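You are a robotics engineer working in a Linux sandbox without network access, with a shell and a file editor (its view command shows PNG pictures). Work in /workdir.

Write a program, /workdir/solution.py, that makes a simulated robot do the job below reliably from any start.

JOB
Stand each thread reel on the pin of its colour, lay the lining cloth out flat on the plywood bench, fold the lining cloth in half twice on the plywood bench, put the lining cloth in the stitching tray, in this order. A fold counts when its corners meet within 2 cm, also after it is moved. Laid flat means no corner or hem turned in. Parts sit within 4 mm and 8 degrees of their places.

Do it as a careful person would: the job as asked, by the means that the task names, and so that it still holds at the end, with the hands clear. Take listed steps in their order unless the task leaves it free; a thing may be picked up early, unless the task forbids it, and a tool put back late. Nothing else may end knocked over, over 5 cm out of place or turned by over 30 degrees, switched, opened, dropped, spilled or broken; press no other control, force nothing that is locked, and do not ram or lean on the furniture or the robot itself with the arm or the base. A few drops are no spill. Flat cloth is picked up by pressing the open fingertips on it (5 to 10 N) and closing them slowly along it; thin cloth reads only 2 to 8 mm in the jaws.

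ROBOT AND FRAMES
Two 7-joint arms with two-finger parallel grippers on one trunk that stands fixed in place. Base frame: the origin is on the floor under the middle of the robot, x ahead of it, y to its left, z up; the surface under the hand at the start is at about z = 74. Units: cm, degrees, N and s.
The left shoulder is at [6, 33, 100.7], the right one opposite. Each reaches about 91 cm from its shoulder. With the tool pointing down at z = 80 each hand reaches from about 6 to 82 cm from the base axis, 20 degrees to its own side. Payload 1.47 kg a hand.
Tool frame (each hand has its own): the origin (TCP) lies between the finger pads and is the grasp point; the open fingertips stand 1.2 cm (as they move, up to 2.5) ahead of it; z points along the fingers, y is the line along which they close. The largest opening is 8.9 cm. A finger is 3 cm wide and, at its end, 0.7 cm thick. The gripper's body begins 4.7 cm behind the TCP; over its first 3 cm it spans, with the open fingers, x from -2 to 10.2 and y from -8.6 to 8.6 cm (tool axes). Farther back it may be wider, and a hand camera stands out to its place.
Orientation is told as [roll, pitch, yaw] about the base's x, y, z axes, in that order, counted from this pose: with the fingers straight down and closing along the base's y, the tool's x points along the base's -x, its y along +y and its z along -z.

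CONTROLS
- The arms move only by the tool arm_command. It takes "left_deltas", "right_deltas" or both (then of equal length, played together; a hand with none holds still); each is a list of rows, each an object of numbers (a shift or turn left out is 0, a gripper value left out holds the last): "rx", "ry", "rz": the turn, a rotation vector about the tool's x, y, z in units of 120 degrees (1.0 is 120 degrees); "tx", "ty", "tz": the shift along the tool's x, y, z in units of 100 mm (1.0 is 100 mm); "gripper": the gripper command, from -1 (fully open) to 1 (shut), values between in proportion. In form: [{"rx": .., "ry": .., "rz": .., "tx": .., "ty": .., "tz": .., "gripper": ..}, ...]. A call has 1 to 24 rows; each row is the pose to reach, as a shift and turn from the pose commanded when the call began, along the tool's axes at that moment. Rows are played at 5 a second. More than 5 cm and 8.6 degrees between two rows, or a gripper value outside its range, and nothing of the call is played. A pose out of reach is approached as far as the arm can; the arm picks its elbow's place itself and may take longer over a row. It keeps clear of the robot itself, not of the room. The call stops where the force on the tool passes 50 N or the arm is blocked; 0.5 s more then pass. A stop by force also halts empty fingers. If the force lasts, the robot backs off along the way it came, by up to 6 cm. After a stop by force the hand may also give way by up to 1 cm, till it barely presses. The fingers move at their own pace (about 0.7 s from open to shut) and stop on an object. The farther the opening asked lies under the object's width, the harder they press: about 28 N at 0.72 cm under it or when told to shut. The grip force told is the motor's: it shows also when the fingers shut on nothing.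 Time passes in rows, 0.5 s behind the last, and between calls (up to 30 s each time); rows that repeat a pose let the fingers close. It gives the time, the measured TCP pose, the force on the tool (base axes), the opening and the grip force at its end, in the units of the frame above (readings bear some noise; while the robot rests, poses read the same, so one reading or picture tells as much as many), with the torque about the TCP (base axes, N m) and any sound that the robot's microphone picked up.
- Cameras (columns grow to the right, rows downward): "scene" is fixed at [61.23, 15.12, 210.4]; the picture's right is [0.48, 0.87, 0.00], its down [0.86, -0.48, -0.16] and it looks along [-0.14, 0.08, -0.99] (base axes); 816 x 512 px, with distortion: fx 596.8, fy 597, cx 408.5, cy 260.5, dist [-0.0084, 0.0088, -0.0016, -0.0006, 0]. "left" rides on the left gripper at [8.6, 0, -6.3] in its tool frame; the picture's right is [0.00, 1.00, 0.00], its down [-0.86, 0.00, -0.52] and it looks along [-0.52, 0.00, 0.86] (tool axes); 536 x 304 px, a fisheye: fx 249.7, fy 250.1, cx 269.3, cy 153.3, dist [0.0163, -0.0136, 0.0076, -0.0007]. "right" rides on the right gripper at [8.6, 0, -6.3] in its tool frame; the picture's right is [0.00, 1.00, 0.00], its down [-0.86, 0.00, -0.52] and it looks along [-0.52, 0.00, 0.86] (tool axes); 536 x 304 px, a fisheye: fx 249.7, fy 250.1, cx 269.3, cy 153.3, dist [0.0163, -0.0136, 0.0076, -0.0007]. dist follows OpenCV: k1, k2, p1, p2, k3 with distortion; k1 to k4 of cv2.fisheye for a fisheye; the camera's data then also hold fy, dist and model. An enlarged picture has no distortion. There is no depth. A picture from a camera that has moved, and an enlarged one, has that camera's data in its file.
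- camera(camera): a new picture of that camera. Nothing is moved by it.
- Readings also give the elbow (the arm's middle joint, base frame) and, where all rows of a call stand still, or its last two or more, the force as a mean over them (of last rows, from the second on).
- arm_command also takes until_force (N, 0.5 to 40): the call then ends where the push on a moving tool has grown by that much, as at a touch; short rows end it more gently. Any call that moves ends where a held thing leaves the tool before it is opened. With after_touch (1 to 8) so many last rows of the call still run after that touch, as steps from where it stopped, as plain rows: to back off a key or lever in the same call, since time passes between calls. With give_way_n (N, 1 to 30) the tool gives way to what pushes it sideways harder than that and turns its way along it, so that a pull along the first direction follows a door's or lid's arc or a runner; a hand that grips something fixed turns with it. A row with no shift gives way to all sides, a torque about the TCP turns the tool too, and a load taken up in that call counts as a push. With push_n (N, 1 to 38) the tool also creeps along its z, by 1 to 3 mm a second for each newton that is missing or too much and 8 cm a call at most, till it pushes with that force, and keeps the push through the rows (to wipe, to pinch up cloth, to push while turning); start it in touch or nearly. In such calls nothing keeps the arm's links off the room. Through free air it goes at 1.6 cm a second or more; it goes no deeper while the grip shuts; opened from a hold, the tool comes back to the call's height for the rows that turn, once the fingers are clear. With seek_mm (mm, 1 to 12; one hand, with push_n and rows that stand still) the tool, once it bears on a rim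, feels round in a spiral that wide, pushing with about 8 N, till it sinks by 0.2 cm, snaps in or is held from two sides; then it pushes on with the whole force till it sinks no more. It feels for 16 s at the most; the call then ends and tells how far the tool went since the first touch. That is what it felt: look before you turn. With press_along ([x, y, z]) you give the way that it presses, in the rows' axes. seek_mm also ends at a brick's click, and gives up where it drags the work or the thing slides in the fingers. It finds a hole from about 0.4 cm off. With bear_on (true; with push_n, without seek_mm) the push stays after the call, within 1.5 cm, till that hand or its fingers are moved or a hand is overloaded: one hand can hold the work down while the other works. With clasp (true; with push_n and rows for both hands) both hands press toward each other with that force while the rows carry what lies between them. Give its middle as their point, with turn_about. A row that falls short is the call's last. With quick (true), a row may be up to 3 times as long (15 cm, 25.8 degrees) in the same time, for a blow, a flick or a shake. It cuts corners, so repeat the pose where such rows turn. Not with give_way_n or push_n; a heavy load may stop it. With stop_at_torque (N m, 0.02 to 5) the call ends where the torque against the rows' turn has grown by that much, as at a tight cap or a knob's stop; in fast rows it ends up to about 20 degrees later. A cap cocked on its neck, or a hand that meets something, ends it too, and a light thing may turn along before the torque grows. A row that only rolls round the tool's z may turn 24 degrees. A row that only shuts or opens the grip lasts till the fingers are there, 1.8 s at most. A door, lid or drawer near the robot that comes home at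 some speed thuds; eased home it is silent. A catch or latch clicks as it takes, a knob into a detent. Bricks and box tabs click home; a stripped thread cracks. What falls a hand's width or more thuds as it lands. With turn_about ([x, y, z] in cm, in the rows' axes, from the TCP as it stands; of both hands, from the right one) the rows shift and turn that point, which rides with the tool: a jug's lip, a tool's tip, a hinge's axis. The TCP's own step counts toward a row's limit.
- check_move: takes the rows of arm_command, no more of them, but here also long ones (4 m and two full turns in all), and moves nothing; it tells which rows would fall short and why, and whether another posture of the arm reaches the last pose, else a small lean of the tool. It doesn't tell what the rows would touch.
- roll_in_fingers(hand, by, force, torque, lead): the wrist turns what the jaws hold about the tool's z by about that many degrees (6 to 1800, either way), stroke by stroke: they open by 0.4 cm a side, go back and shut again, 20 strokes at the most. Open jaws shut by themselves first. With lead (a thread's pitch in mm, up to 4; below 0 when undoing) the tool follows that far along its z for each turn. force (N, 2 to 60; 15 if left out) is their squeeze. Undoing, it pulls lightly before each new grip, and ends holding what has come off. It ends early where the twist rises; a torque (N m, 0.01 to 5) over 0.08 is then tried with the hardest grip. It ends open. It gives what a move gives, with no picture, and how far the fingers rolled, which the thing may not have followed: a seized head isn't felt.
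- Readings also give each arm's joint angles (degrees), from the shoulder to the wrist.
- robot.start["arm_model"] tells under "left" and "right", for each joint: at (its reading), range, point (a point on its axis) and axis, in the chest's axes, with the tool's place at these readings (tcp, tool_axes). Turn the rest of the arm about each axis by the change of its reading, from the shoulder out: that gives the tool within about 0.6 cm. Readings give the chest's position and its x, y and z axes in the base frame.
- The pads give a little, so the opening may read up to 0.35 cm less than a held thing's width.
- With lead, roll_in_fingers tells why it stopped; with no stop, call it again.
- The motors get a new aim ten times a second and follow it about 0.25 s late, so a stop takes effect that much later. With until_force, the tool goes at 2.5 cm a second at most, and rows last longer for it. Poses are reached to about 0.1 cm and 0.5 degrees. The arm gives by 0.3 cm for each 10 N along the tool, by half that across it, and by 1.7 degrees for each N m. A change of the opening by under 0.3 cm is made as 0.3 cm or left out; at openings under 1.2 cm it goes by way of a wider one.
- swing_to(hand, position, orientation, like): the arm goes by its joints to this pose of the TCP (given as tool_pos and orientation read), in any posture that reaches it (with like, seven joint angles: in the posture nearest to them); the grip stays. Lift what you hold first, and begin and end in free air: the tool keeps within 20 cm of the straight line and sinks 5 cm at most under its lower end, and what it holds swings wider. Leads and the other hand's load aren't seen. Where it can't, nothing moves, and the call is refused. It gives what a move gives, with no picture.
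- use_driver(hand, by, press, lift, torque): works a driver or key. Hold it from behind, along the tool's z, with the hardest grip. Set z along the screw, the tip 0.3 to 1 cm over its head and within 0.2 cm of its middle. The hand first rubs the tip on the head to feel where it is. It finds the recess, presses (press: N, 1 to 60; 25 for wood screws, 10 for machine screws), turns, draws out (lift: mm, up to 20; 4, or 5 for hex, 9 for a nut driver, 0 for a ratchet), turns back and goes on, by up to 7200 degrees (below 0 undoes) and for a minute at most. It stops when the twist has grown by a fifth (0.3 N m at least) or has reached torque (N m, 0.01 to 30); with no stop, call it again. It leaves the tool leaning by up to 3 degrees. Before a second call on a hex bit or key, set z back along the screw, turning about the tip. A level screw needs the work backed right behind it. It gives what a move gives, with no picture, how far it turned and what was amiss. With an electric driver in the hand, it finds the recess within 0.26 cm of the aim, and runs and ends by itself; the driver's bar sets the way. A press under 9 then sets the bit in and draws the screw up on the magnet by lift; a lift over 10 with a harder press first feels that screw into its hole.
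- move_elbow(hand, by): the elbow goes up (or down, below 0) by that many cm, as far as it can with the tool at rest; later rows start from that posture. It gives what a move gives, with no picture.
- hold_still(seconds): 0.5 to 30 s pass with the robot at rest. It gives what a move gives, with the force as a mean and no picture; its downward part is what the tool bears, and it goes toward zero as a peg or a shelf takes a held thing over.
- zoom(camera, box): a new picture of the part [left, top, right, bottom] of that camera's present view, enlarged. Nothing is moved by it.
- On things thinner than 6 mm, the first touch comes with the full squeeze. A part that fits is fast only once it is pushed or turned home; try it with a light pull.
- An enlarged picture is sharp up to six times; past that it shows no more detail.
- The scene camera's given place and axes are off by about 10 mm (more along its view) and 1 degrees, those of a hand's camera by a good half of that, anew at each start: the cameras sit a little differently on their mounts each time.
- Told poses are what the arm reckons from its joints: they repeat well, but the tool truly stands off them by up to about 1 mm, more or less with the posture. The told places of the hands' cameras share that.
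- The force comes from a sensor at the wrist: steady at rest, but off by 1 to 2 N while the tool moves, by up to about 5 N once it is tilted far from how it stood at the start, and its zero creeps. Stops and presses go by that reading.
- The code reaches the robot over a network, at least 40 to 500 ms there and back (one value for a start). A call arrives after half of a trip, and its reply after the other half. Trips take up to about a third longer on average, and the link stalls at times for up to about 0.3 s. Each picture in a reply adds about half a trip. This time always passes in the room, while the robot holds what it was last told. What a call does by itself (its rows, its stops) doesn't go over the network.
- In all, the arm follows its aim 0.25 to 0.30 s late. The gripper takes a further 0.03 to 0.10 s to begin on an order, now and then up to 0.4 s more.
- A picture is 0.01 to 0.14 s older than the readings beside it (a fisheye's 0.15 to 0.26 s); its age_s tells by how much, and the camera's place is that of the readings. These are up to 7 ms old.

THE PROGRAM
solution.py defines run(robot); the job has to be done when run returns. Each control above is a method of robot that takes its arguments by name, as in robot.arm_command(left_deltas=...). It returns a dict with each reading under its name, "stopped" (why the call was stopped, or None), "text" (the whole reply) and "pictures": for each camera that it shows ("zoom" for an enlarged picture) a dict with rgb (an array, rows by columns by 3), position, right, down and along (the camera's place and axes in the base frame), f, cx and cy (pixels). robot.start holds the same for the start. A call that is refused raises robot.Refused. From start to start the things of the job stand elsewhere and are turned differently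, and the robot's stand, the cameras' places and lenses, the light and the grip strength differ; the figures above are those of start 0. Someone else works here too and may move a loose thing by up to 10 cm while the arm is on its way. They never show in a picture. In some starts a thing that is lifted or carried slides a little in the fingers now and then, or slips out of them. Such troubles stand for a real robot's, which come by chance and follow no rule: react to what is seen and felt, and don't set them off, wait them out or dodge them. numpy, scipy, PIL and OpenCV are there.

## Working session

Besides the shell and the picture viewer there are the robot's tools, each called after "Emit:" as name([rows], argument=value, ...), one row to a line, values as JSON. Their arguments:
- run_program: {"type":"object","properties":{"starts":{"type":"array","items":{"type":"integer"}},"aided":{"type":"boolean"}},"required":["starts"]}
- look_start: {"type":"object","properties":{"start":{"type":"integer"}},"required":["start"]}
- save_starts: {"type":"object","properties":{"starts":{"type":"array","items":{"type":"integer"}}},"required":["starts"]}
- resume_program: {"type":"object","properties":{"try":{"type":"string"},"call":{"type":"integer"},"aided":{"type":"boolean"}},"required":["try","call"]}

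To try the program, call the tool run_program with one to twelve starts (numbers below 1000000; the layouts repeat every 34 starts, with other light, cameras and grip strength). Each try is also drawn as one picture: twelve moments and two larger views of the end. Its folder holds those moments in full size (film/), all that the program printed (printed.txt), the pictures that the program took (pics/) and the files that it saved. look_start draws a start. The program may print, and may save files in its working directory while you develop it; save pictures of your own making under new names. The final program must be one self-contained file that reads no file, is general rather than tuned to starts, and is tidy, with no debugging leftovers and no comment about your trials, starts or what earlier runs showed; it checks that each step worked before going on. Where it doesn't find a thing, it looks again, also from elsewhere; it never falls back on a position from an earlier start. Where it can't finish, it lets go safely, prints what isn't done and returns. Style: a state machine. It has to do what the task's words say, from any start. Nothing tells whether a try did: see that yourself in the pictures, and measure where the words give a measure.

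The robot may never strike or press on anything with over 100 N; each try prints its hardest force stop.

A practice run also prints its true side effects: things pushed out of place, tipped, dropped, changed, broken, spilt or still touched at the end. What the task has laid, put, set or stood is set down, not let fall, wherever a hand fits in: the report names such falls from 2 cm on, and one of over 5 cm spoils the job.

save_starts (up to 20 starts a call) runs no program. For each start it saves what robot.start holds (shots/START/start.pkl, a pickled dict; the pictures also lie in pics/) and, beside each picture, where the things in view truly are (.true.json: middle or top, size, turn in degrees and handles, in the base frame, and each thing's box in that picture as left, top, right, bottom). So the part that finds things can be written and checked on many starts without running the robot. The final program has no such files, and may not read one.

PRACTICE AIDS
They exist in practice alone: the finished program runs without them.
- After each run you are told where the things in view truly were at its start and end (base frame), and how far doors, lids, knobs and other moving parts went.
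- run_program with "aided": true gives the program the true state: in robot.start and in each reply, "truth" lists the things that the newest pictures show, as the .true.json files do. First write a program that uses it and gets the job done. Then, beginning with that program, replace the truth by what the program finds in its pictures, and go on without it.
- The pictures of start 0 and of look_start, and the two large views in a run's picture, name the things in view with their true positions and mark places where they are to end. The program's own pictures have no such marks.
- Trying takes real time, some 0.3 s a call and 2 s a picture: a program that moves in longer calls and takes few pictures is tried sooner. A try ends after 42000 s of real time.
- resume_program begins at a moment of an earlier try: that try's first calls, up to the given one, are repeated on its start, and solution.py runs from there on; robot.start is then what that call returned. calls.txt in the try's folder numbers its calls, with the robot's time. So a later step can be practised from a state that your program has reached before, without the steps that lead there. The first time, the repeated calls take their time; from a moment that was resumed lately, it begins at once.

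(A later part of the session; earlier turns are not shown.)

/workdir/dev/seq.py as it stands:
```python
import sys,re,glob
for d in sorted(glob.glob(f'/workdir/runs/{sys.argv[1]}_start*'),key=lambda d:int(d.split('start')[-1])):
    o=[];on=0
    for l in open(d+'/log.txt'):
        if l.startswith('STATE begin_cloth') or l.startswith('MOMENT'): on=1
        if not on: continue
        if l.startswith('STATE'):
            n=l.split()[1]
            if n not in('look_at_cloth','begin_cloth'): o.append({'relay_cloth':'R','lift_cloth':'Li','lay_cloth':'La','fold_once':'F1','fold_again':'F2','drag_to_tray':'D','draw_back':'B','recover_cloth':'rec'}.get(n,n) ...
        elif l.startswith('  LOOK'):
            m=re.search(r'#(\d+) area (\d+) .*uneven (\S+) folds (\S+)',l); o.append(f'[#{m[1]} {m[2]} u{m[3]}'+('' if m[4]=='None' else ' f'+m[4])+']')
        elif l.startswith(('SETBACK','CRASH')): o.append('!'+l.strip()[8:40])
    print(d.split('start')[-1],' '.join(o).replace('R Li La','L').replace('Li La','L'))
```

Emit:
run_program(starts=[1,2,3,4,5,6,7,8,9,10,11,12], aided=true)

```text
start 1: the program ran to its end; ended at 698 s after 301 calls; force stops 0; side effects: lining is still touched; picture: runs/055_start1/film.png
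truly, at the start (base frame, cm): stitching tray middle [49.8, -31.4, 76.7], turned 142.0 degrees; thread reel middle [60.0, 44.4, 76.8], turned 102.0 degrees; thread reel middle [37.0, 21.7, 76.8], turned 14.0 degrees; thread reel middle [39.5, 40.7, 77.7], turned -90.0 degrees; thread reel middle [45.7, 40.7, 77.7], turned -90.0 degrees; thread reel middle [28.6, 26.9, 76.8], turned -53.0 degrees; lining cloth middle [42.3, 7.8, 76.5], its own corners [[47.6, 14.5, 75.9], [52.7, 5.0, 77.3], [40.4, -3.3, 74.1], [28.0, 16.1, 74.1]], 26% lying open; plywood bench top [59.5, 0.7, 74.0], turned -90.0 degrees; stitching tray top [51.9, -28.6, 74.5], turned 142.0 degrees; reel board middle [39.5, 40.7, 74.4], turned -90.0 degrees
truly, at the end (base frame, cm): stitching tray middle [49.8, -31.4, 76.7], turned 142.0 degrees; thread reel middle [60.0, 44.4, 76.8], turned 102.0 degrees; thread reel middle [58.0, 51.0, 76.8], turned 98.0 degrees; thread reel middle [39.5, 40.9, 77.7], turned -89.0 degrees; thread reel middle [45.7, 40.9, 77.7], turned -89.0 degrees; thread reel middle [52.0, 50.9, 76.8], turned 103.0 degrees; lining cloth middle [62.3, 15.2, 75.7], its own corners [[65.6, 10.4, 74.1], [37.6, 13.6, 78.1], [74.4, 16.5, 74.8], [71.9, 10.2, 75.3]], 40% lying open; plywood bench top [59.5, 0.7, 74.0], turned -90.0 degrees; stitching tray top [51.9, -28.6, 74.5], turned 142.0 degrees; reel board middle [39.5, 40.9, 74.4], turned -89.0 degrees
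WATCHDOG

start 2: the program ran to its end; ended at 666 s after 275 calls; force stops 0; side effects: lining is still touched; picture: runs/055_start2/film.png
truly, at the start (base frame, cm): stitching tray middle [63.2, -34.2, 76.7], turned -149.0 degrees; thread reel middle [64.3, 15.7, 76.8], turned 73.0 degrees; thread reel middle [58.1, 17.5, 76.8], turned -144.0 degrees; thread reel middle [45.5, 34.2, 77.7], turned -97.0 degrees; thread reel middle [51.6, 33.4, 77.7], turned -97.0 degrees; thread reel middle [53.7, 48.8, 76.8], turned -70.0 degrees; lining cloth middle [48.6, 7.0, 76.3], its own corners [[53.9, 9.9, 74.1], [57.2, -1.1, 75.0], [39.8, -0.8, 74.0], [42.4, 18.3, 74.1]], 25% lying open; plywood bench top [64.5, -4.3, 74.0], turned -90.0 degrees; stitching tray top [61.4, -31.2, 74.5], turned -149.0 degrees; reel board middle [45.5, 34.2, 74.4], turned -97.0 degrees
truly, at the end (base frame, cm): stitching tray middle [63.2, -34.2, 76.7], turned -149.0 degrees; thread reel middle [45.9, 44.4, 76.8], turned 105.0 degrees; thread reel middle [58.1, 44.5, 76.8], turned -129.0 degrees; thread reel middle [45.5, 34.2, 77.7], turned -97.0 degrees; thread reel middle [51.6, 33.4, 77.7], turned -97.0 degrees; thread reel middle [53.7, 48.8, 76.8], turned -70.0 degrees; lining cloth middle [43.8, 4.3, 76.5], its own corners [[66.7, 7.7, 76.2], [41.1, -3.8, 74.1], [41.3, 1.8, 74.7], [33.9, 11.3, 74.9]], 26% lying open; plywood bench top [64.5, -4.3, 74.0], turned -90.0 degrees; stitching tray top [61.4, -31.2, 74.5], turned -149.0 degrees; reel board middle [45.5, 34.2, 74.4], turned -97.0 degrees
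WATCHDOG

start 3: the program ran to its end; ended at 679 s after 296 calls; force stops 0; side effects: lining is still touched; picture: runs/055_start3/film.png
truly, at the start (base frame, cm): stitching tray middle [56.2, -29.0, 76.7], turned 22.0 degrees; thread reel middle [29.5, 23.7, 76.8], turned 135.0 degrees; thread reel middle [64.6, 22.4, 76.8], turned -96.0 degrees; thread reel middle [39.1, 39.3, 77.7], turned -90.0 degrees; thread reel middle [45.3, 39.3, 77.7], turned -90.0 degrees; thread reel middle [36.3, 47.6, 76.8], turned -124.0 degrees; lining cloth middle [44.7, 10.7, 76.1], its own corners [[48.8, 16.4, 74.1], [55.4, 6.2, 74.1], [41.4, 0.8, 74.4], [31.6, 22.2, 74.1]], 30% lying open; plywood bench top [59.5, 0.7, 74.0], turned -90.0 degrees; stitching tray top [57.5, -32.2, 74.5], turned 22.0 degrees; reel board middle [39.1, 39.3, 74.4], turned -90.0 degrees
truly, at the end (base frame, cm): stitching tray middle [56.2, -29.0, 76.7], turned 22.0 degrees; thread reel middle [58.1, 49.0, 76.8], turned 39.0 degrees; thread reel middle [52.1, 49.1, 76.8], turned -66.0 degrees; thread reel middle [39.1, 39.3, 77.7], turned -90.0 degrees; thread reel middle [45.3, 39.3, 77.7], turned -90.0 degrees; thread reel middle [36.3, 47.6, 76.8], turned -124.0 degrees; lining cloth middle [45.5, 15.7, 76.1], its own corners [[39.9, 26.4, 75.1], [57.7, 12.6, 74.9], [38.4, -0.5, 78.3], [51.2, 19.2, 74.1]], 24% lying open; plywood bench top [59.5, 0.7, 74.0], turned -90.0 degrees; stitching tray top [57.5, -32.3, 74.5], turned 22.0 degrees; reel board middle [39.1, 39.3, 74.4], turned -90.0 degrees
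WATCHDOG

start 4: the program ran to its end; ended at 797 s after 345 calls; force stops 0; side effects: lining is still touched; picture: runs/055_start4/film.png
truly, at the start (base frame, cm): stitching tray middle [66.6, -16.8, 76.7], turned -94.0 degrees; thread reel middle [37.7, 42.6, 77.7], turned 61.0 degrees; thread reel middle [55.8, 32.0, 76.8], turned -131.0 degrees; thread reel middle [46.5, 45.0, 77.7], turned -87.0 degrees; thread reel middle [52.6, 45.4, 77.7], turned -87.0 degrees; thread reel middle [42.5, 25.7, 76.8], turned -59.0 degrees; lining cloth middle [50.4, 11.6, 76.1], its own corners [[56.4, 17.8, 74.1], [61.0, 7.3, 74.1], [47.2, 0.1, 74.1], [38.3, 22.3, 74.1]], 28% lying open; plywood bench top [64.5, 5.7, 74.0], turned -90.0 degrees; stitching tray top [63.1, -16.5, 74.5], turned -94.0 degrees; reel board middle [46.5, 45.0, 74.4], turned -87.0 degrees
truly, at the end (base frame, cm): stitching tray middle [66.6, -16.8, 76.7], turned -94.0 degrees; thread reel middle [37.7, 42.6, 77.7], turned 61.0 degrees; thread reel middle [57.9, 55.0, 76.8], turned -105.0 degrees; thread reel middle [46.5, 45.0, 77.7], turned -87.0 degrees; thread reel middle [52.6, 45.4, 77.7], turned -87.0 degrees; thread reel middle [51.7, 54.9, 76.8], turned 4.0 degrees; lining cloth middle [55.0, 18.0, 74.4], its own corners [[43.0, 5.0, 74.1], [74.2, 5.8, 74.3], [71.1, 40.3, 74.1], [40.5, 36.8, 74.2]], 75% lying open; plywood bench top [64.5, 5.7, 74.0], turned -90.0 degrees; stitching tray top [63.1, -16.5, 74.5], turned -94.0 degrees; reel board middle [46.5, 45.0, 74.4], turned -87.0 degrees
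WATCHDOG

start 5: the program ran to its end; ended at 793 s after 326 calls; force stops 0; side effects: lining is still touched; picture: runs/055_start5/film.png
truly, at the start (base frame, cm): stitching tray middle [68.5, -28.2, 76.7], turned 44.0 degrees; thread reel middle [35.5, 30.8, 76.8], turned 74.0 degrees; thread reel middle [36.1, 47.2, 76.8], turned -54.0 degrees; thread reel middle [39.4, 39.8, 77.7], turned -88.0 degrees; thread reel middle [45.6, 40.0, 77.7], turned -88.0 degrees; thread reel middle [61.4, 52.7, 76.8], turned -126.0 degrees; lining cloth middle [45.8, 9.6, 76.3], its own corners [[49.3, 15.0, 74.0], [56.6, 4.3, 74.1], [45.1, 0.0, 74.1], [36.5, 19.4, 74.1]], 27% lying open; plywood bench top [59.5, 0.7, 74.0], turned -90.0 degrees; stitching tray top [70.9, -30.7, 74.5], turned 44.0 degrees; reel board middle [39.4, 39.8, 74.4], turned -88.0 degrees
truly, at the end (base frame, cm): stitching tray middle [68.5, -28.2, 76.7], turned 44.0 degrees; thread reel middle [46.1, 50.5, 76.8], turned 101.0 degrees; thread reel middle [36.1, 47.2, 76.8], turned -54.0 degrees; thread reel middle [39.4, 39.8, 77.7], turned -88.0 degrees; thread reel middle [45.6, 40.0, 77.7], turned -88.0 degrees; thread reel middle [61.4, 52.7, 76.8], turned -126.0 degrees; lining cloth middle [28.1, 11.9, 74.7], its own corners [[17.4, -11.3, 73.3], [41.7, 6.5, 77.0], [21.7, 34.1, 75.5], [39.0, 18.2, 74.3]], 44% lying open; plywood bench top [59.5, 0.7, 74.0], turned -90.0 degrees; stitching tray top [70.9, -30.7, 74.5], turned 44.0 degrees; reel board middle [39.4, 39.8, 74.4], turned -88.0 degrees
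WATCHDOG

start 6: the program ran to its end; ended at 768 s after 327 calls; force stops 0; side effects: lining is still touched; picture: runs/055_start6/film.png
truly, at the start (base frame, cm): stitching tray middle [41.4, -35.4, 76.7], turned -172.0 degrees; thread reel middle [61.2, 23.2, 76.8], turned -102.0 degrees; thread reel middle [52.4, 27.7, 76.8], turned -162.0 degrees; thread reel middle [37.9, 41.6, 77.7], turned -85.0 degrees; thread reel middle [44.1, 42.1, 77.7], turned -85.0 degrees; thread reel middle [45.0, 23.8, 76.8], turned 101.0 degrees; lining cloth middle [40.9, 5.5, 76.2], its own corners [[45.0, 9.3, 74.0], [49.2, -7.5, 74.1], [37.7, -7.0, 74.1], [30.3, 13.6, 74.1]], 30% lying open; plywood bench top [59.5, 0.7, 74.0], turned -90.0 degrees; stitching tray top [40.9, -32.0, 74.5], turned -172.0 degrees; reel board middle [37.9, 41.6, 74.4], turned -85.0 degrees
truly, at the end (base frame, cm): 
WATCHDOG

start 7: the program ran to its end; ended at 707 s after 302 calls; force stops 0; side effects: lining is still touched; picture: runs/055_start7/film.png
truly, at the start (base frame, cm): stitching tray middle [50.9, -32.0, 76.7], turned -96.0 degrees; thread reel middle [53.3, 10.6, 76.8], turned -10.0 degrees; thread reel middle [49.4, 16.3, 76.8], turned 171.0 degrees; thread reel middle [39.7, 31.9, 77.7], turned -94.0 degrees; thread reel middle [45.9, 31.5, 77.7], turned -94.0 degrees; thread reel middle [33.1, 11.2, 76.8], turned 82.0 degrees; lining cloth middle [45.4, -3.4, 76.1], its own corners [[51.3, 2.8, 74.1], [56.0, -7.7, 74.1], [42.2, -14.9, 74.1], [33.3, 7.3, 74.1]], 28% lying open; plywood bench top [59.5, -9.3, 74.0], turned -90.0 degrees; stitching tray top [47.4, -31.7, 74.5], turned -96.0 degrees; reel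 board middle [39.7, 31.9, 74.4], turned -94.0 degrees
truly, at the end (base frame, cm): stitching tray middle [50.9, -32.0, 76.7], turned -96.0 degrees; thread reel middle [63.8, 42.0, 76.8], turned 32.0 degrees; thread reel middle [58.0, 42.0, 76.8], turned -7.0 degrees; thread reel middle [39.6, 32.1, 77.7], turned -93.0 degrees; thread reel middle [45.8, 31.7, 77.7], turned -93.0 degrees; thread reel middle [52.3, 41.9, 76.8], turned -41.0 degrees; lining cloth middle [34.2, 7.6, 75.4], its own corners [[24.3, 23.7, 79.4], [44.7, 26.5, 74.9], [53.3, -10.9, 74.1], [24.9, -12.5, 81.6]], 72% lying open; plywood bench top [59.5, -9.3, 74.0], turned -90.0 degrees; stitching tray top [47.4, -31.7, 74.5], turned -96.0 degrees; reel board middle [39.6, 32.1, 74.4], turned -93.0 degrees
WATCHDOG

start 8: the program ran to its end; ended at 687 s after 284 calls; force stops 0; side effects: none; picture: runs/055_start8/film.png
truly, at the start (base frame, cm): stitching tray middle [59.8, -32.6, 76.7], turned -125.0 degrees; thread reel middle [41.4, 47.6, 76.8], turned -71.0 degrees; thread reel middle [68.2, 15.0, 76.8], turned 15.0 degrees; thread reel middle [42.5, 35.6, 77.7], turned -91.0 degrees; thread reel middle [48.7, 35.5, 77.7], turned -91.0 degrees; thread reel middle [40.8, 23.7, 76.8], turned -116.0 degrees; lining cloth middle [51.1, 9.0, 76.2], its own corners [[56.4, 12.8, 74.1], [58.7, 4.1, 77.6], [45.3, -1.8, 74.1], [41.4, 20.6, 74.1]], 25% lying open; plywood bench top [64.5, -4.3, 74.0], turned -90.0 degrees; stitching tray top [56.9, -30.6, 74.5], turned -125.0 degrees; reel board middle [42.5, 35.6, 74.4], turned -91.0 degrees
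truly, at the end (base frame, cm): stitching tray middle [59.8, -32.6, 76.7], turned -125.0 degrees; thread reel middle [41.4, 47.6, 76.8], turned -71.0 degrees; thread reel middle [64.1, 45.5, 76.8], turned 43.0 degrees; thread reel middle [42.5, 35.6, 77.7], turned -91.0 degrees; thread reel middle [48.7, 35.5, 77.7], turned -91.0 degrees; thread reel middle [58.0, 45.5, 76.8], turned -56.0 degrees; lining cloth middle [56.1, 6.0, 74.4], its own corners [[43.2, 26.1, 75.8], [74.2, 24.7, 74.9], [72.1, -7.8, 75.9], [49.4, -4.2, 74.6]], 72% lying open; plywood bench top [64.5, -4.3, 74.0], turned -90.0 degrees; stitching tray top [56.9, -30.6, 74.5], turned -125.0 degrees; reel board middle [42.5, 35.6, 74.4], turned -91.0 degrees
WATCHDOG

start 9: the program ran to its end; ended at 868 s after 343 calls; force stops 0; side effects: none; picture: runs/055_start9/film.png
truly, at the start (base frame, cm): stitching tray middle [55.5, -36.1, 76.7], turned 106.0 degrees; thread reel middle [40.3, 48.7, 76.8], turned 136.0 degrees; thread reel middle [60.4, 38.8, 76.8], turned 157.0 degrees; thread reel middle [43.8, 34.9, 77.7], turned -94.0 degrees; thread reel middle [50.0, 34.4, 77.7], turned -94.0 degrees; thread reel middle [37.8, 26.0, 76.8], turned 85.0 degrees; lining cloth middle [52.6, 5.1, 76.2], its own corners [[56.8, 11.5, 74.1], [63.7, 3.3, 74.8], [47.3, -6.2, 74.1], [41.2, 14.5, 74.1]], 27% lying open; plywood bench top [64.5, -4.3, 74.0], turned -90.0 degrees; stitching tray top [58.9, -35.1, 74.5], turned 106.0 degrees; reel board middle [43.8, 34.9, 74.4], turned -94.0 degrees
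truly, at the end (base frame, cm): stitching tray middle [55.5, -36.1, 76.7], turned 106.0 degrees; thread reel middle [40.3, 48.7, 76.8], turned 136.0 degrees; thread reel middle [60.4, 38.8, 76.8], turned 157.0 degrees; thread reel middle [43.8, 34.9, 77.7], turned -94.0 degrees; thread reel middle [50.0, 34.4, 77.7], turned -94.0 degrees; thread reel middle [57.9, 45.4, 76.8], turned 112.0 degrees; lining cloth middle [44.1, 5.2, 74.0], its own corners [[23.8, 22.7, 72.4], [23.3, -11.9, 74.4], [65.5, -13.6, 74.7], [65.8, 23.4, 74.1]], 97% lying open; plywood bench top [64.5, -4.3, 74.0], turned -90.0 degrees; stitching tray top [58.9, -35.1, 74.5], turned 106.0 degrees; reel board middle [43.8, 34.9, 74.4], turned -94.0 degrees
WATCHDOG

start 10: the program ran to its end; ended at 676 s after 278 calls; force stops 0; side effects: lining is still touched; picture: runs/055_start10/film.png
truly, at the start (base frame, cm): stitching tray middle [53.4, -29.0, 76.7], turned -71.0 degrees; thread reel middle [32.6, 40.7, 77.7], turned -40.0 degrees; thread reel middle [65.8, 20.1, 76.8], turned 164.0 degrees; thread reel middle [40.7, 43.2, 77.7], turned -100.0 degrees; thread reel middle [46.8, 42.1, 77.7], turned -100.0 degrees; thread reel middle [50.6, 25.6, 76.8], turned -79.0 degrees; lining cloth middle [45.4, 6.7, 76.1], its own corners [[51.3, 12.8, 74.1], [56.0, 2.3, 74.1], [42.2, -4.9, 74.1], [33.3, 17.3, 74.1]], 28% lying open; plywood bench top [59.5, 0.7, 74.0], turned -90.0 degrees; stitching tray top [50.1, -30.1, 74.5], turned -71.0 degrees; reel board middle [40.7, 43.2, 74.4], turned -100.0 degrees
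truly, at the end (base frame, cm): stitching tray middle [53.4, -29.0, 76.7], turned -71.0 degrees; thread reel middle [32.6, 40.7, 77.7], turned -40.0 degrees; thread reel middle [58.3, 53.1, 76.8], turned -162.0 degrees; thread reel middle [40.7, 43.2, 77.7], turned -100.0 degrees; thread reel middle [46.8, 42.1, 77.7], turned -100.0 degrees; thread reel middle [52.1, 53.0, 76.8], turned -45.0 degrees; lining cloth middle [52.3, 14.5, 105.3], its own corners [[51.8, -7.9, 122.5], [54.2, -4.2, 86.4], [55.1, 36.3, 88.6], [51.4, 32.4, 122.6]], 8% lying open; plywood bench top [59.5, 0.7, 74.0], turned -90.0 degrees; stitching tray top [50.1, -30.1, 74.5], turned -71.0 degrees
WATCHDOG

start 11: the program ran to its end; ended at 723 s after 286 calls; force stops 0; side effects: lining is still touched; picture: runs/055_start11/film.png
truly, at the start (base frame, cm): stitching tray middle [53.1, -27.9, 76.7], turned -147.0 degrees; thread reel middle [45.3, 28.4, 76.8], turned 161.0 degrees; thread reel middle [70.3, 36.6, 76.8], turned -82.0 degrees; thread reel middle [38.6, 42.3, 77.7], turned -91.0 degrees; thread reel middle [44.8, 42.2, 77.7], turned -91.0 degrees; thread reel middle [38.7, 26.2, 76.8], turned -64.0 degrees; lining cloth middle [47.5, 8.3, 76.1], its own corners [[52.2, 13.2, 74.1], [58.3, 3.0, 74.1], [42.3, -0.6, 74.1], [34.3, 18.5, 74.1]], 30% lying open; plywood bench top [59.5, 0.7, 74.0], turned -90.0 degrees; stitching tray top [51.2, -25.0, 74.5], turned -147.0 degrees; reel board middle [38.6, 42.3, 74.4], turned -91.0 degrees
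truly, at the end (base frame, cm): stitching tray middle [53.1, -27.9, 76.7], turned -147.0 degrees; thread reel middle [45.9, 52.5, 76.8], turned 174.0 degrees; thread reel middle [58.2, 52.6, 76.8], turned -65.0 degrees; thread reel middle [38.6, 42.3, 77.7], turned -91.0 degrees; thread reel middle [39.4, 33.3, 75.4], turned -42.0 degrees; thread reel middle [52.1, 52.5, 76.8], turned -30.0 degrees; lining cloth middle [51.3, 18.5, 106.4], its own corners [[47.8, 39.6, 91.1], [51.7, 34.0, 121.1], [51.7, -0.6, 122.3], [49.7, -0.3, 90.9]], 13% lying open; plywood bench top [59.5, 0.7, 74.0], turned -90.0 degrees; stitching tray top [51.2, -25.0, 74.5], turned -147.0 degrees
WATCHDOG

start 12: the program ran to its end; ended at 689 s after 268 calls; force stops 0; side effects: none; picture: runs/055_start12/film.png
truly, at the start (base frame, cm): stitching tray middle [72.5, -31.7, 76.7], turned 169.0 degrees; thread reel middle [52.7, 17.9, 76.8], turned 156.0 degrees; thread reel middle [46.8, 21.6, 76.8], turned 67.0 degrees; thread reel middle [42.5, 38.3, 77.7], turned -102.0 degrees; thread reel middle [48.5, 37.0, 77.7], turned -102.0 degrees; thread reel middle [36.3, 42.1, 77.7], turned -136.0 degrees; lining cloth middle [50.1, -1.8, 76.1], its own corners [[54.4, 3.2, 74.1], [59.9, -4.1, 77.0], [45.2, -12.0, 74.0], [39.7, 7.4, 74.1]], 28% lying open; plywood bench top [64.5, -4.2, 74.0], turned -90.0 degrees; stitching tray top [73.2, -28.3, 74.5], turned 169.0 degrees; reel board middle [42.5, 38.3, 74.4], turned -102.0 degrees
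truly, at the end (base frame, cm): stitching tray middle [72.5, -31.7, 76.7], turned 169.0 degrees; thread reel middle [57.9, 47.9, 76.8], turned -42.0 degrees; thread reel middle [52.2, 48.0, 76.8], turned 100.0 degrees; thread reel middle [42.5, 38.3, 77.7], turned -102.0 degrees; thread reel middle [48.5, 37.0, 77.7], turned -102.0 degrees; thread reel middle [36.3, 42.1, 77.7], turned -136.0 degrees; lining cloth middle [51.6, 12.4, 74.1], its own corners [[71.8, 32.6, 74.2], [73.2, -3.7, 75.1], [36.6, -7.9, 74.4], [35.2, 28.7, 74.4]], 90% lying open; plywood bench top [64.5, -4.2, 74.0], turned -90.0 degrees; stitching tray top [73.2, -28.3, 74.5], turned 169.0 degrees; reel board middle [42.5, 38.3, 74.4], turned -102.0 degrees
WATCHDOG
```

```bash
cd /workdir; python dev/seq.py 055 | cut -c1-900; python dev/folds.py 055; cat /tmp/m1.txt | cut -c1-200 | tail -40
```

```text
1 [#44 386 u9.7] L [#62 1403 u1.6] L [#82 1475 u1.5] B [#95 1599 u0.6 f0] F1 [#111 807 u0.7 f1] F2 [#129 419 u3.0 f1] L [#148 446 u9.6] L [#167 791 u11.8] L [#185 1419 u0.6] B [#198 1415 u0.7] L [#217 1355 u0.4] B [#230 1308 u1.9] L [#248 1274 u1.0] B [#261 1271 u0.8] L [#279 1267 u1.5] B [#292 1275 u0.7] L
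2 [#45 380 u6.9] L [#63 1249 u2.9] B [#77 1307 u1.9] L [#97 1384 u1.0] B L [#115 1478 u2.2] B [#128 1477 u2.2] L [#147 1578 u0.8] B [#160 1631 u0.7 f0] F1 [#177 822 u0.3 f1] F2 [#195 394 u0.6 f2] D [#209 406 u0.9 f3] L [#224 320 u6.0] L [#242 339 u6.7] L [#261 490 u6.4] L
3 [#42 465 u10.1] L [#60 1344 u4.0] L [#80 1489 u1.6] B L [#98 1451 u0.7] B [#109 1455 u0.9] L [#127 1581 u2.1] B L [#145 1467 u0.7] B [#158 1471 u0.4] L [#176 1464 u0.8] B L [#194 1476 u0.5] B L [#212 1463 u1.0] L [#230 1453 u0.5] L [#250 1613 u0.8 f0] F1 [#266 801 u0.8 f1] F2 [#283 470 u6.7 f1] L
4 [#44 428 u9.0] L [#64 1546 u2.3] L [#83 1419 u1.4] B [#97 1413 u0.8] L [#116 1579 u0.8] B [#130 1612 u0.7 f0] F1 [#149 818 u0.4 f1] F2 L [#168 819 u0.8] L [#186 897 u6.5] L [#204 1578 u1.4] B [#218 1618 u0.6 f0] F1 [#237 821 u0.4 f1] F2 L [#256 744 u0.8] L [#273 875 u13.2] L [#291 1352 u1.4] B [#305 1425 u0.5] L [#325 1325 u1.2] B [#338 1337 u0.9] Li
5 [#32 408 u9.4] L [#51 757 u15.7] L [#69 1407 u1.8] B [#83 1409 u0.9] L [#107 1435 u1.0] B L [#125 1482 u0.7] B [#138 1487 u0.7] L [#157 1490 u1.2] B [#170 1494 u1.2] L [#188 1489 u1.2] B [#201 1485 u1.0] L [#220 1427 u0.3] B [#233 1407 u1.2] L [#251 1284 u2.5] B [#264 1338 u2.3] L [#284 1265 u1.9] L [#299 655 u7.2] L [#318 763 u20.2] Li
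6 [#89 460 u5.8] L [#107 768 u8.9] L [#126 1576 u1.2] B [#138 1587 u0.9 f0] F1 [#155 806 u0.6 f1] F2 [#172 414 u0.4 f2] D [#187 411 u0.8 f3] L [#205 350 u9.7] L [#223 312 u7.9] L [#242 1393 u2.8] B [#254 1475 u2.6] L [#272 1387 u9.2] B [#284 1401 u8.8] L [#303 1511 u2.5] B [#314 1526 u1.6] L
7 [#58 424 u8.8] L [#76 1285 u1.5] B [#87 1500 u5.7] L [#106 1502 u0.5] B [#117 1615 u0.4 f0] F1 [#134 815 u0.3 f1] F2 [#151 437 u4.4 f1] Li !stopped in row 12 (right hand):  rec La [#169 540 u5.5] L [#187 947 u25.1] L [#206 955 u24.8] L [#224 1074 u7.9] L [#242 1179 u2.4] L [#261 1351 u1.1] L [#280 1299 u1.9] B [#291 1287 u1.4] L
8 [#44 375 u9.1] L [#63 1103 u3.2] L [#83 1377 u2.6] B [#96 1500 u2.5] L [#115 1585 u0.6] B [#129 1604 u0.5 f0] F1 [#145 818 u0.3 f1] F2 [#162 418 u5.2 f1] Li !stopped in row 1 (left hand): th rec [#178 395 u4.8] L [#197 397 u8.5] L [#216 409 u8.2] L [#231 775 u6.1] L [#251 995 u3.2] L [#269 1192 u2.7] B [#281 1155 u1.2] Li
9 [#36 414 u9.6] L [#55 867 u9.8] L [#73 1574 u0.6] B [#86 1579 u0.5] L [#105 1454 u0.4] B [#116 1449 u0.5] L [#134 1465 u0.4] B [#146 1458 u0.4] L [#165 1416 u0.9] B [#177 1451 u1.3] L [#195 1434 u2.2] B [#207 1451 u1.9] L [#225 1454 u0.6] B [#236 1454 u0.9] L [#254 1462 u0.6] B [#266 1458 u0.6] L [#284 1464 u0.6] B [#296 1462 u0.7] L [#314 1466 u0.5] B [#325 1464 u0.4] L
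10 [#42 428 u8.6] L [#60 1592 u1.2] L [#79 1498 u0.8] B [#92 1484 u0.6] Li !stopped in row 3 (left hand): th rec [#110 1417 u1.2] L [#131 1552 u2.5] B [#145 1616 u0.6 f0] F1 [#161 817 u0.6 f1] F2 [#178 410 u0.9 f2] D [#192 391 u1.4 f3] L [#211 437 u6.4] L [#229 769 u5.9] L [#247 684 u7.7] L [#267 1261 u1.2] Li
11 [#58 469 u10.5] L [#77 1311 u4.0] L [#96 1430 u1.8] B [#109 1427 u1.7] L [#128 1402 u3.4] B [#141 1568 u4.7] L [#160 1448 u1.8] B L [#179 1441 u0.7] B L !stopped in row 17 (left hand): t rec [#203 797 u13.9] L [#217 490 u9.4] L [#237 961 u13.3] L [#256 1133 u3.2] L [#278 1454 u4.6] B Li
12 [#43 430 u7.6] L [#62 1009 u10.0] L [#80 1517 u1.6] B L [#98 1451 u0.5] B L [#116 1551 u1.5] L [#134 1456 u0.5] L [#152 1556 u1.3] L [#170 459 u3.1] L [#189 665 u16.3] L [#211 679 u7.3] L [#229 1314 u3.8] B [#241 1499 u1.8] L [#259 1455 u0.7] B
1 F1#111 w0.18 w0.18 d-0/23 807 u0.7 S0.7 | F2#129 r in91 l7 w0.3 l in91 l16 w0.63 d-89/29 419 u3.0 S6.1
2 F1#177 w0.18 w0.18 d-0/29 822 u0.3 S0.8 | F2#195 r in91 l0 w0.67 l in91 l7 w0.48 d-79/26 394 u0.6 S1.4 | D#209 r in100 l0 w0.3 406 u0.9 S2.9
3 F1#266 w0.2 w0.2 d-0/29 801 u0.8 S1.4 | F2#283 r in88 l0 w0.24 l in88 l7 w0.53 d-72/27 470 u6.7 S10.8
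4 F1#149 w0.19 w0.19 d8/31 818 u0.4 S1.3 | F1#237 w0.26 w0.19 d8/31 821 u0.4 S1.2
6 F1#155 w0.2 w0.2 d-0/33 806 u0.6 S-1.0 | F2#172 r in90 l7 w0.31 l in90 l7 w0.31 d-90/25 414 u0.4 S-1.0 | D#187 l in91 l0 w0.27 411 u0.8 S-1.0
7 F1#134 w0.21 w0.21 d-0/35 815 u0.3 S1.0 | F2#151 r in90 l16 w0.49 l in90 l0 w0.88 d-100/26 437 u4.4 S12.7
8 F1#145 w0.21 w0.24 d-0/27 818 u0.3 S1.1 | F2#162 r in89 l0 w1.35 l in89 l16 w0.63 d-91/27 418 u5.2 S8.2
10 F1#161 w0.19 w0.25 d-0/33 817 u0.6 S0.5 | F2#178 r in90 l7 w0.31 l in90 l16 w0.25 d-90/29 410 u0.9 S2.9 | D#192 r in88 l0 w0.28 391 u1.4 S2.1
    | right fails leg 2 at [64. 14. 79.] reach 0 range 0 [ 45.  92. -11.  -3. -10.  94.  54.] room 3.2 | 
    | left ok 6 | right fails leg 3 at [73. 32. 93.] reach 0 range 1 [ 49.  77.  10.  46.   8. -23.  36.] room 3.2 | 
    | right ok 20 | left ok 4 | apart -4.0 leg 9 | 
    | left ok 7 | FOUND
    | right fails leg 2 at [64. 16. 79.] reach 0 range 1 [ 49.  74. -11.  31. -11.  75.  49.] room 3.2 | 
    | left ok 6 | right fails leg 3 at [70. 36. 93.] reach 0 range 0 [ 47. 107.  -0. -11.  -0.   3.  47.] room 3.2 | 
    | right ok 23 | left ok 3 | apart -2.9 leg 1 | 
    | left ok 7 | FOUND
    | right fails leg 3 at [63.  4. 81.] reach 0 range 0 [ 45.  82. -10.  15. -18. 101.  59.] room 3.2 | 
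    | left ok 6 | right fails leg 3 at [78. 22. 93.] reach 0 range 0 [ 38.  96.  -7.  18.   3. -23.  62.] room 3.2 | 
    | right ok 34 | left ok 2 | apart -6.5 leg 1 | 
    | left ok 7 | FOUND
    | right fails leg 3 at [64.  7. 80.] reach 0 range 0 [ 44.  90. -13.   1. -13. 100.  50.] room 3.2 | 
    | left ok 6 | right fails leg 3 at [72. 30. 93.] reach 0 range 0 [ 44.  95.  -7.  18.   3. -23.  47.] room 3.2 | 
    | right ok 30 | left ok 2 | apart -6.5 leg 1 | 
    | left ok 6 | right ok 27 | apart -3.0 leg 3 | 
    | right ok 28 | left ok 2 | apart -6.5 leg 1 | 
    | left ok 6 | right ok 16 | apart -3.2 leg 3 | 
    | right ok 30 | left ok 2 | apart -6.5 leg 1 | 
    | left ok 6 | right fails leg 6 at [70. 15. 82.] reach 0 range 1 [29. 76. 15. 28.  5. 62. 29.] room 3.2 | 
    | right ok 30 | left ok 3 | apart -2.9 leg 1 | 
    | left ok 6 | right fails leg 3 at [68. 34. 93.] reach 0 range 0 [ 47.  99.  -0.  11.   0. -20.  47.] room 3.2 | 
    | right ok 30 | left ok 5 | apart -1.3 leg 9 | 
    | left ok 6 | right fails leg 3 at [73. 26. 93.] reach 0 range 0 [ 41.  98.  -5.  14.   1. -22.  56.] room 3.2 | 
    | right ok 33 | left ok 3 | apart -2.9 leg 1 | 
    | left ok 6 | right fails leg 3 at [73. 29. 93.] reach 0 range 0 [ 43.  92.  -3.  18.   3. -11.  52.] room 3.2 | 
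    | right ok 33 | left ok 3 | apart -3.7 leg 9 | 
    | left ok 6 | right fails leg 3 at [66. 35. 93.] reach 0 range 1 [ 48.  74.   1.  50.   0. -24.  47.] room 3.2 | 
    | right ok 33 | left ok 6 | apart -1.9 leg 9 | 
    | left ok 6 | right fails leg 3 at [70. 32. 93.] reach 0 range 0 [ 45. 109.  -2. -14.  -0.   6.  47.] room 3.2 | 
    | right ok 30 | left ok 3 | apart -2.9 leg 1 | 
    | left ok 6 | right fails leg 3 at [73. 32. 93.] reach 0 range 1 [ 49.  77.  10.  46.   8. -23.  36.] room 3.2 | 
    | right ok 20 | left ok 4 | apart -4.0 leg 9 | 
    | left ok 6 | right fails leg 3 at [70. 36. 93.] reach 0 range 0 [ 47. 107.  -0. -11.  -0.   3.  47.] room 3.2 | 
    | right ok 23 | left ok 3 | apart -2.9 leg 1 | 
    | left ok 6 | right fails leg 3 at [78. 22. 93.] reach 0 range 0 [ 38.  96.  -7.  18.   3. -23.  62.] room 3.2 | 
    | right ok 34 | left ok 2 | apart -6.5 leg 1 | 
    | left ok 6 | right fails leg 3 at [72. 30. 93.] reach 0 range 0 [ 44.  95.  -7.  18.   3. -23.  47.] room 3.2 | 
    | right ok 30 | left ok 2 | apart -6.5 leg 1 | 
33 | 25 y18 free 5,2 | f1D n1 [43. 16.]/90 free3 l[0, 0](2s) | Setback('NOFOLD')
```

```bash
cd /workdir && grep -h -A0 "PARAM" runs/055_start{1,2,3,6,7,8,10}/log.txt; cat dev/lk.py; cd dev; python lk.py 055 1#129 2#195 3#283 6#172 7#151 8#162 10#178 2#209 size=380
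```

```text
PARAM {'op': 8.0, 'force': 18.0, 'eased': 2.8, 'rise': 0.7, 'lower': 0.3, 'inset': 1.5}
--
PARAM {'op': 8.0, 'force': 14.0, 'eased': 2.8, 'rise': 0.7, 'lower': 1.3, 'inset': 0.8}
--
PARAM {'op': 7.0, 'force': 18.0, 'eased': 3.4, 'rise': 0.7, 'lower': 0.3, 'inset': 0.8}
--
PARAM {'op': 8.0, 'force': 14.0, 'eased': 2.8, 'rise': 0.7, 'lower': 1.3, 'inset': 0.8}
--
PARAM {'op': 7.0, 'force': 14.0, 'eased': 2.8, 'rise': 0.4, 'lower': 1.3, 'inset': 1.5}
--
PARAM {'op': 7.0, 'force': 18.0, 'eased': 2.8, 'rise': 0.4, 'lower': 0.3, 'inset': 0.8}
--
PARAM {'op': 8.0, 'force': 18.0, 'eased': 2.8, 'rise': 0.7, 'lower': 1.3, 'inset': 0.8}
"""lk.py NNN start#n ... : pictures of looks"""
from lib import *
from PIL import Image
args=[a for a in sys.argv[2:] if '=' not in a]; kw=dict(a.split('=') for a in sys.argv[2:] if '=' in a)
S=int(kw.get('size',330)); C=int(kw.get('cols',6)); ims=[]; VV={}
for a in args:
    st,n=a.split('#'); V=VV.get(st) or VV.setdefault(st,run_views(f'{sys.argv[1]}_start{st}'))
    n=max(k for k in V.ns if k<=int(n) and V.J[k]['control']=='zoom' and V.J[k]['args']['camera']=='scene'); v=V[n]
    g=Grid((15,-70),(105,70),.5); P=g.points(74.2); P=P[largest_patch(cloth_share(v.tones_at(P))>.5)][:,:2]
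    c=(P.min(0)+P.max(0))/2; h=(P.max(0)-P.min(0)).max()/2+2
    g=Grid(c-h,c+h,2*h/S); px=np.nan_to_num(v.pixels(g.points(74.2)),nan=-5).astype(np.float32)
    im=cv2.remap(v.rgb,px,None,cv2.INTER_LINEAR)[:S,:S].copy()
    for t in V.J[n].get('truth',[]):
        if t['name']=='lining cloth':
            for p in t['own_corners']: cv2.circle(im,tuple(((np.array(p[:2])-g.low)/g.cell).astype(int)[::-1].tolist()),3,(0,255,255),1)
    im=np.ascontiguousarray(im[::-1,::-1]); cv2.putText(im,a,(S//2-30,S//2),0,.5,(255,255,255),1); ims.append(im)
while len(ims)%C: ims.append(ims[0]*0)
Image.fromarray(np.vstack([np.hstack(ims[i:i+C]) for i in range(0,len(ims),C)])).save('/workdir/tmp/a.png')
```

```bash
cd /workdir/dev; python lk.py 055 1#129 2#195 3#283 6#172 7#151 8#162 10#178 2#209 size=380 cols=4
```

```text
(no output)
```

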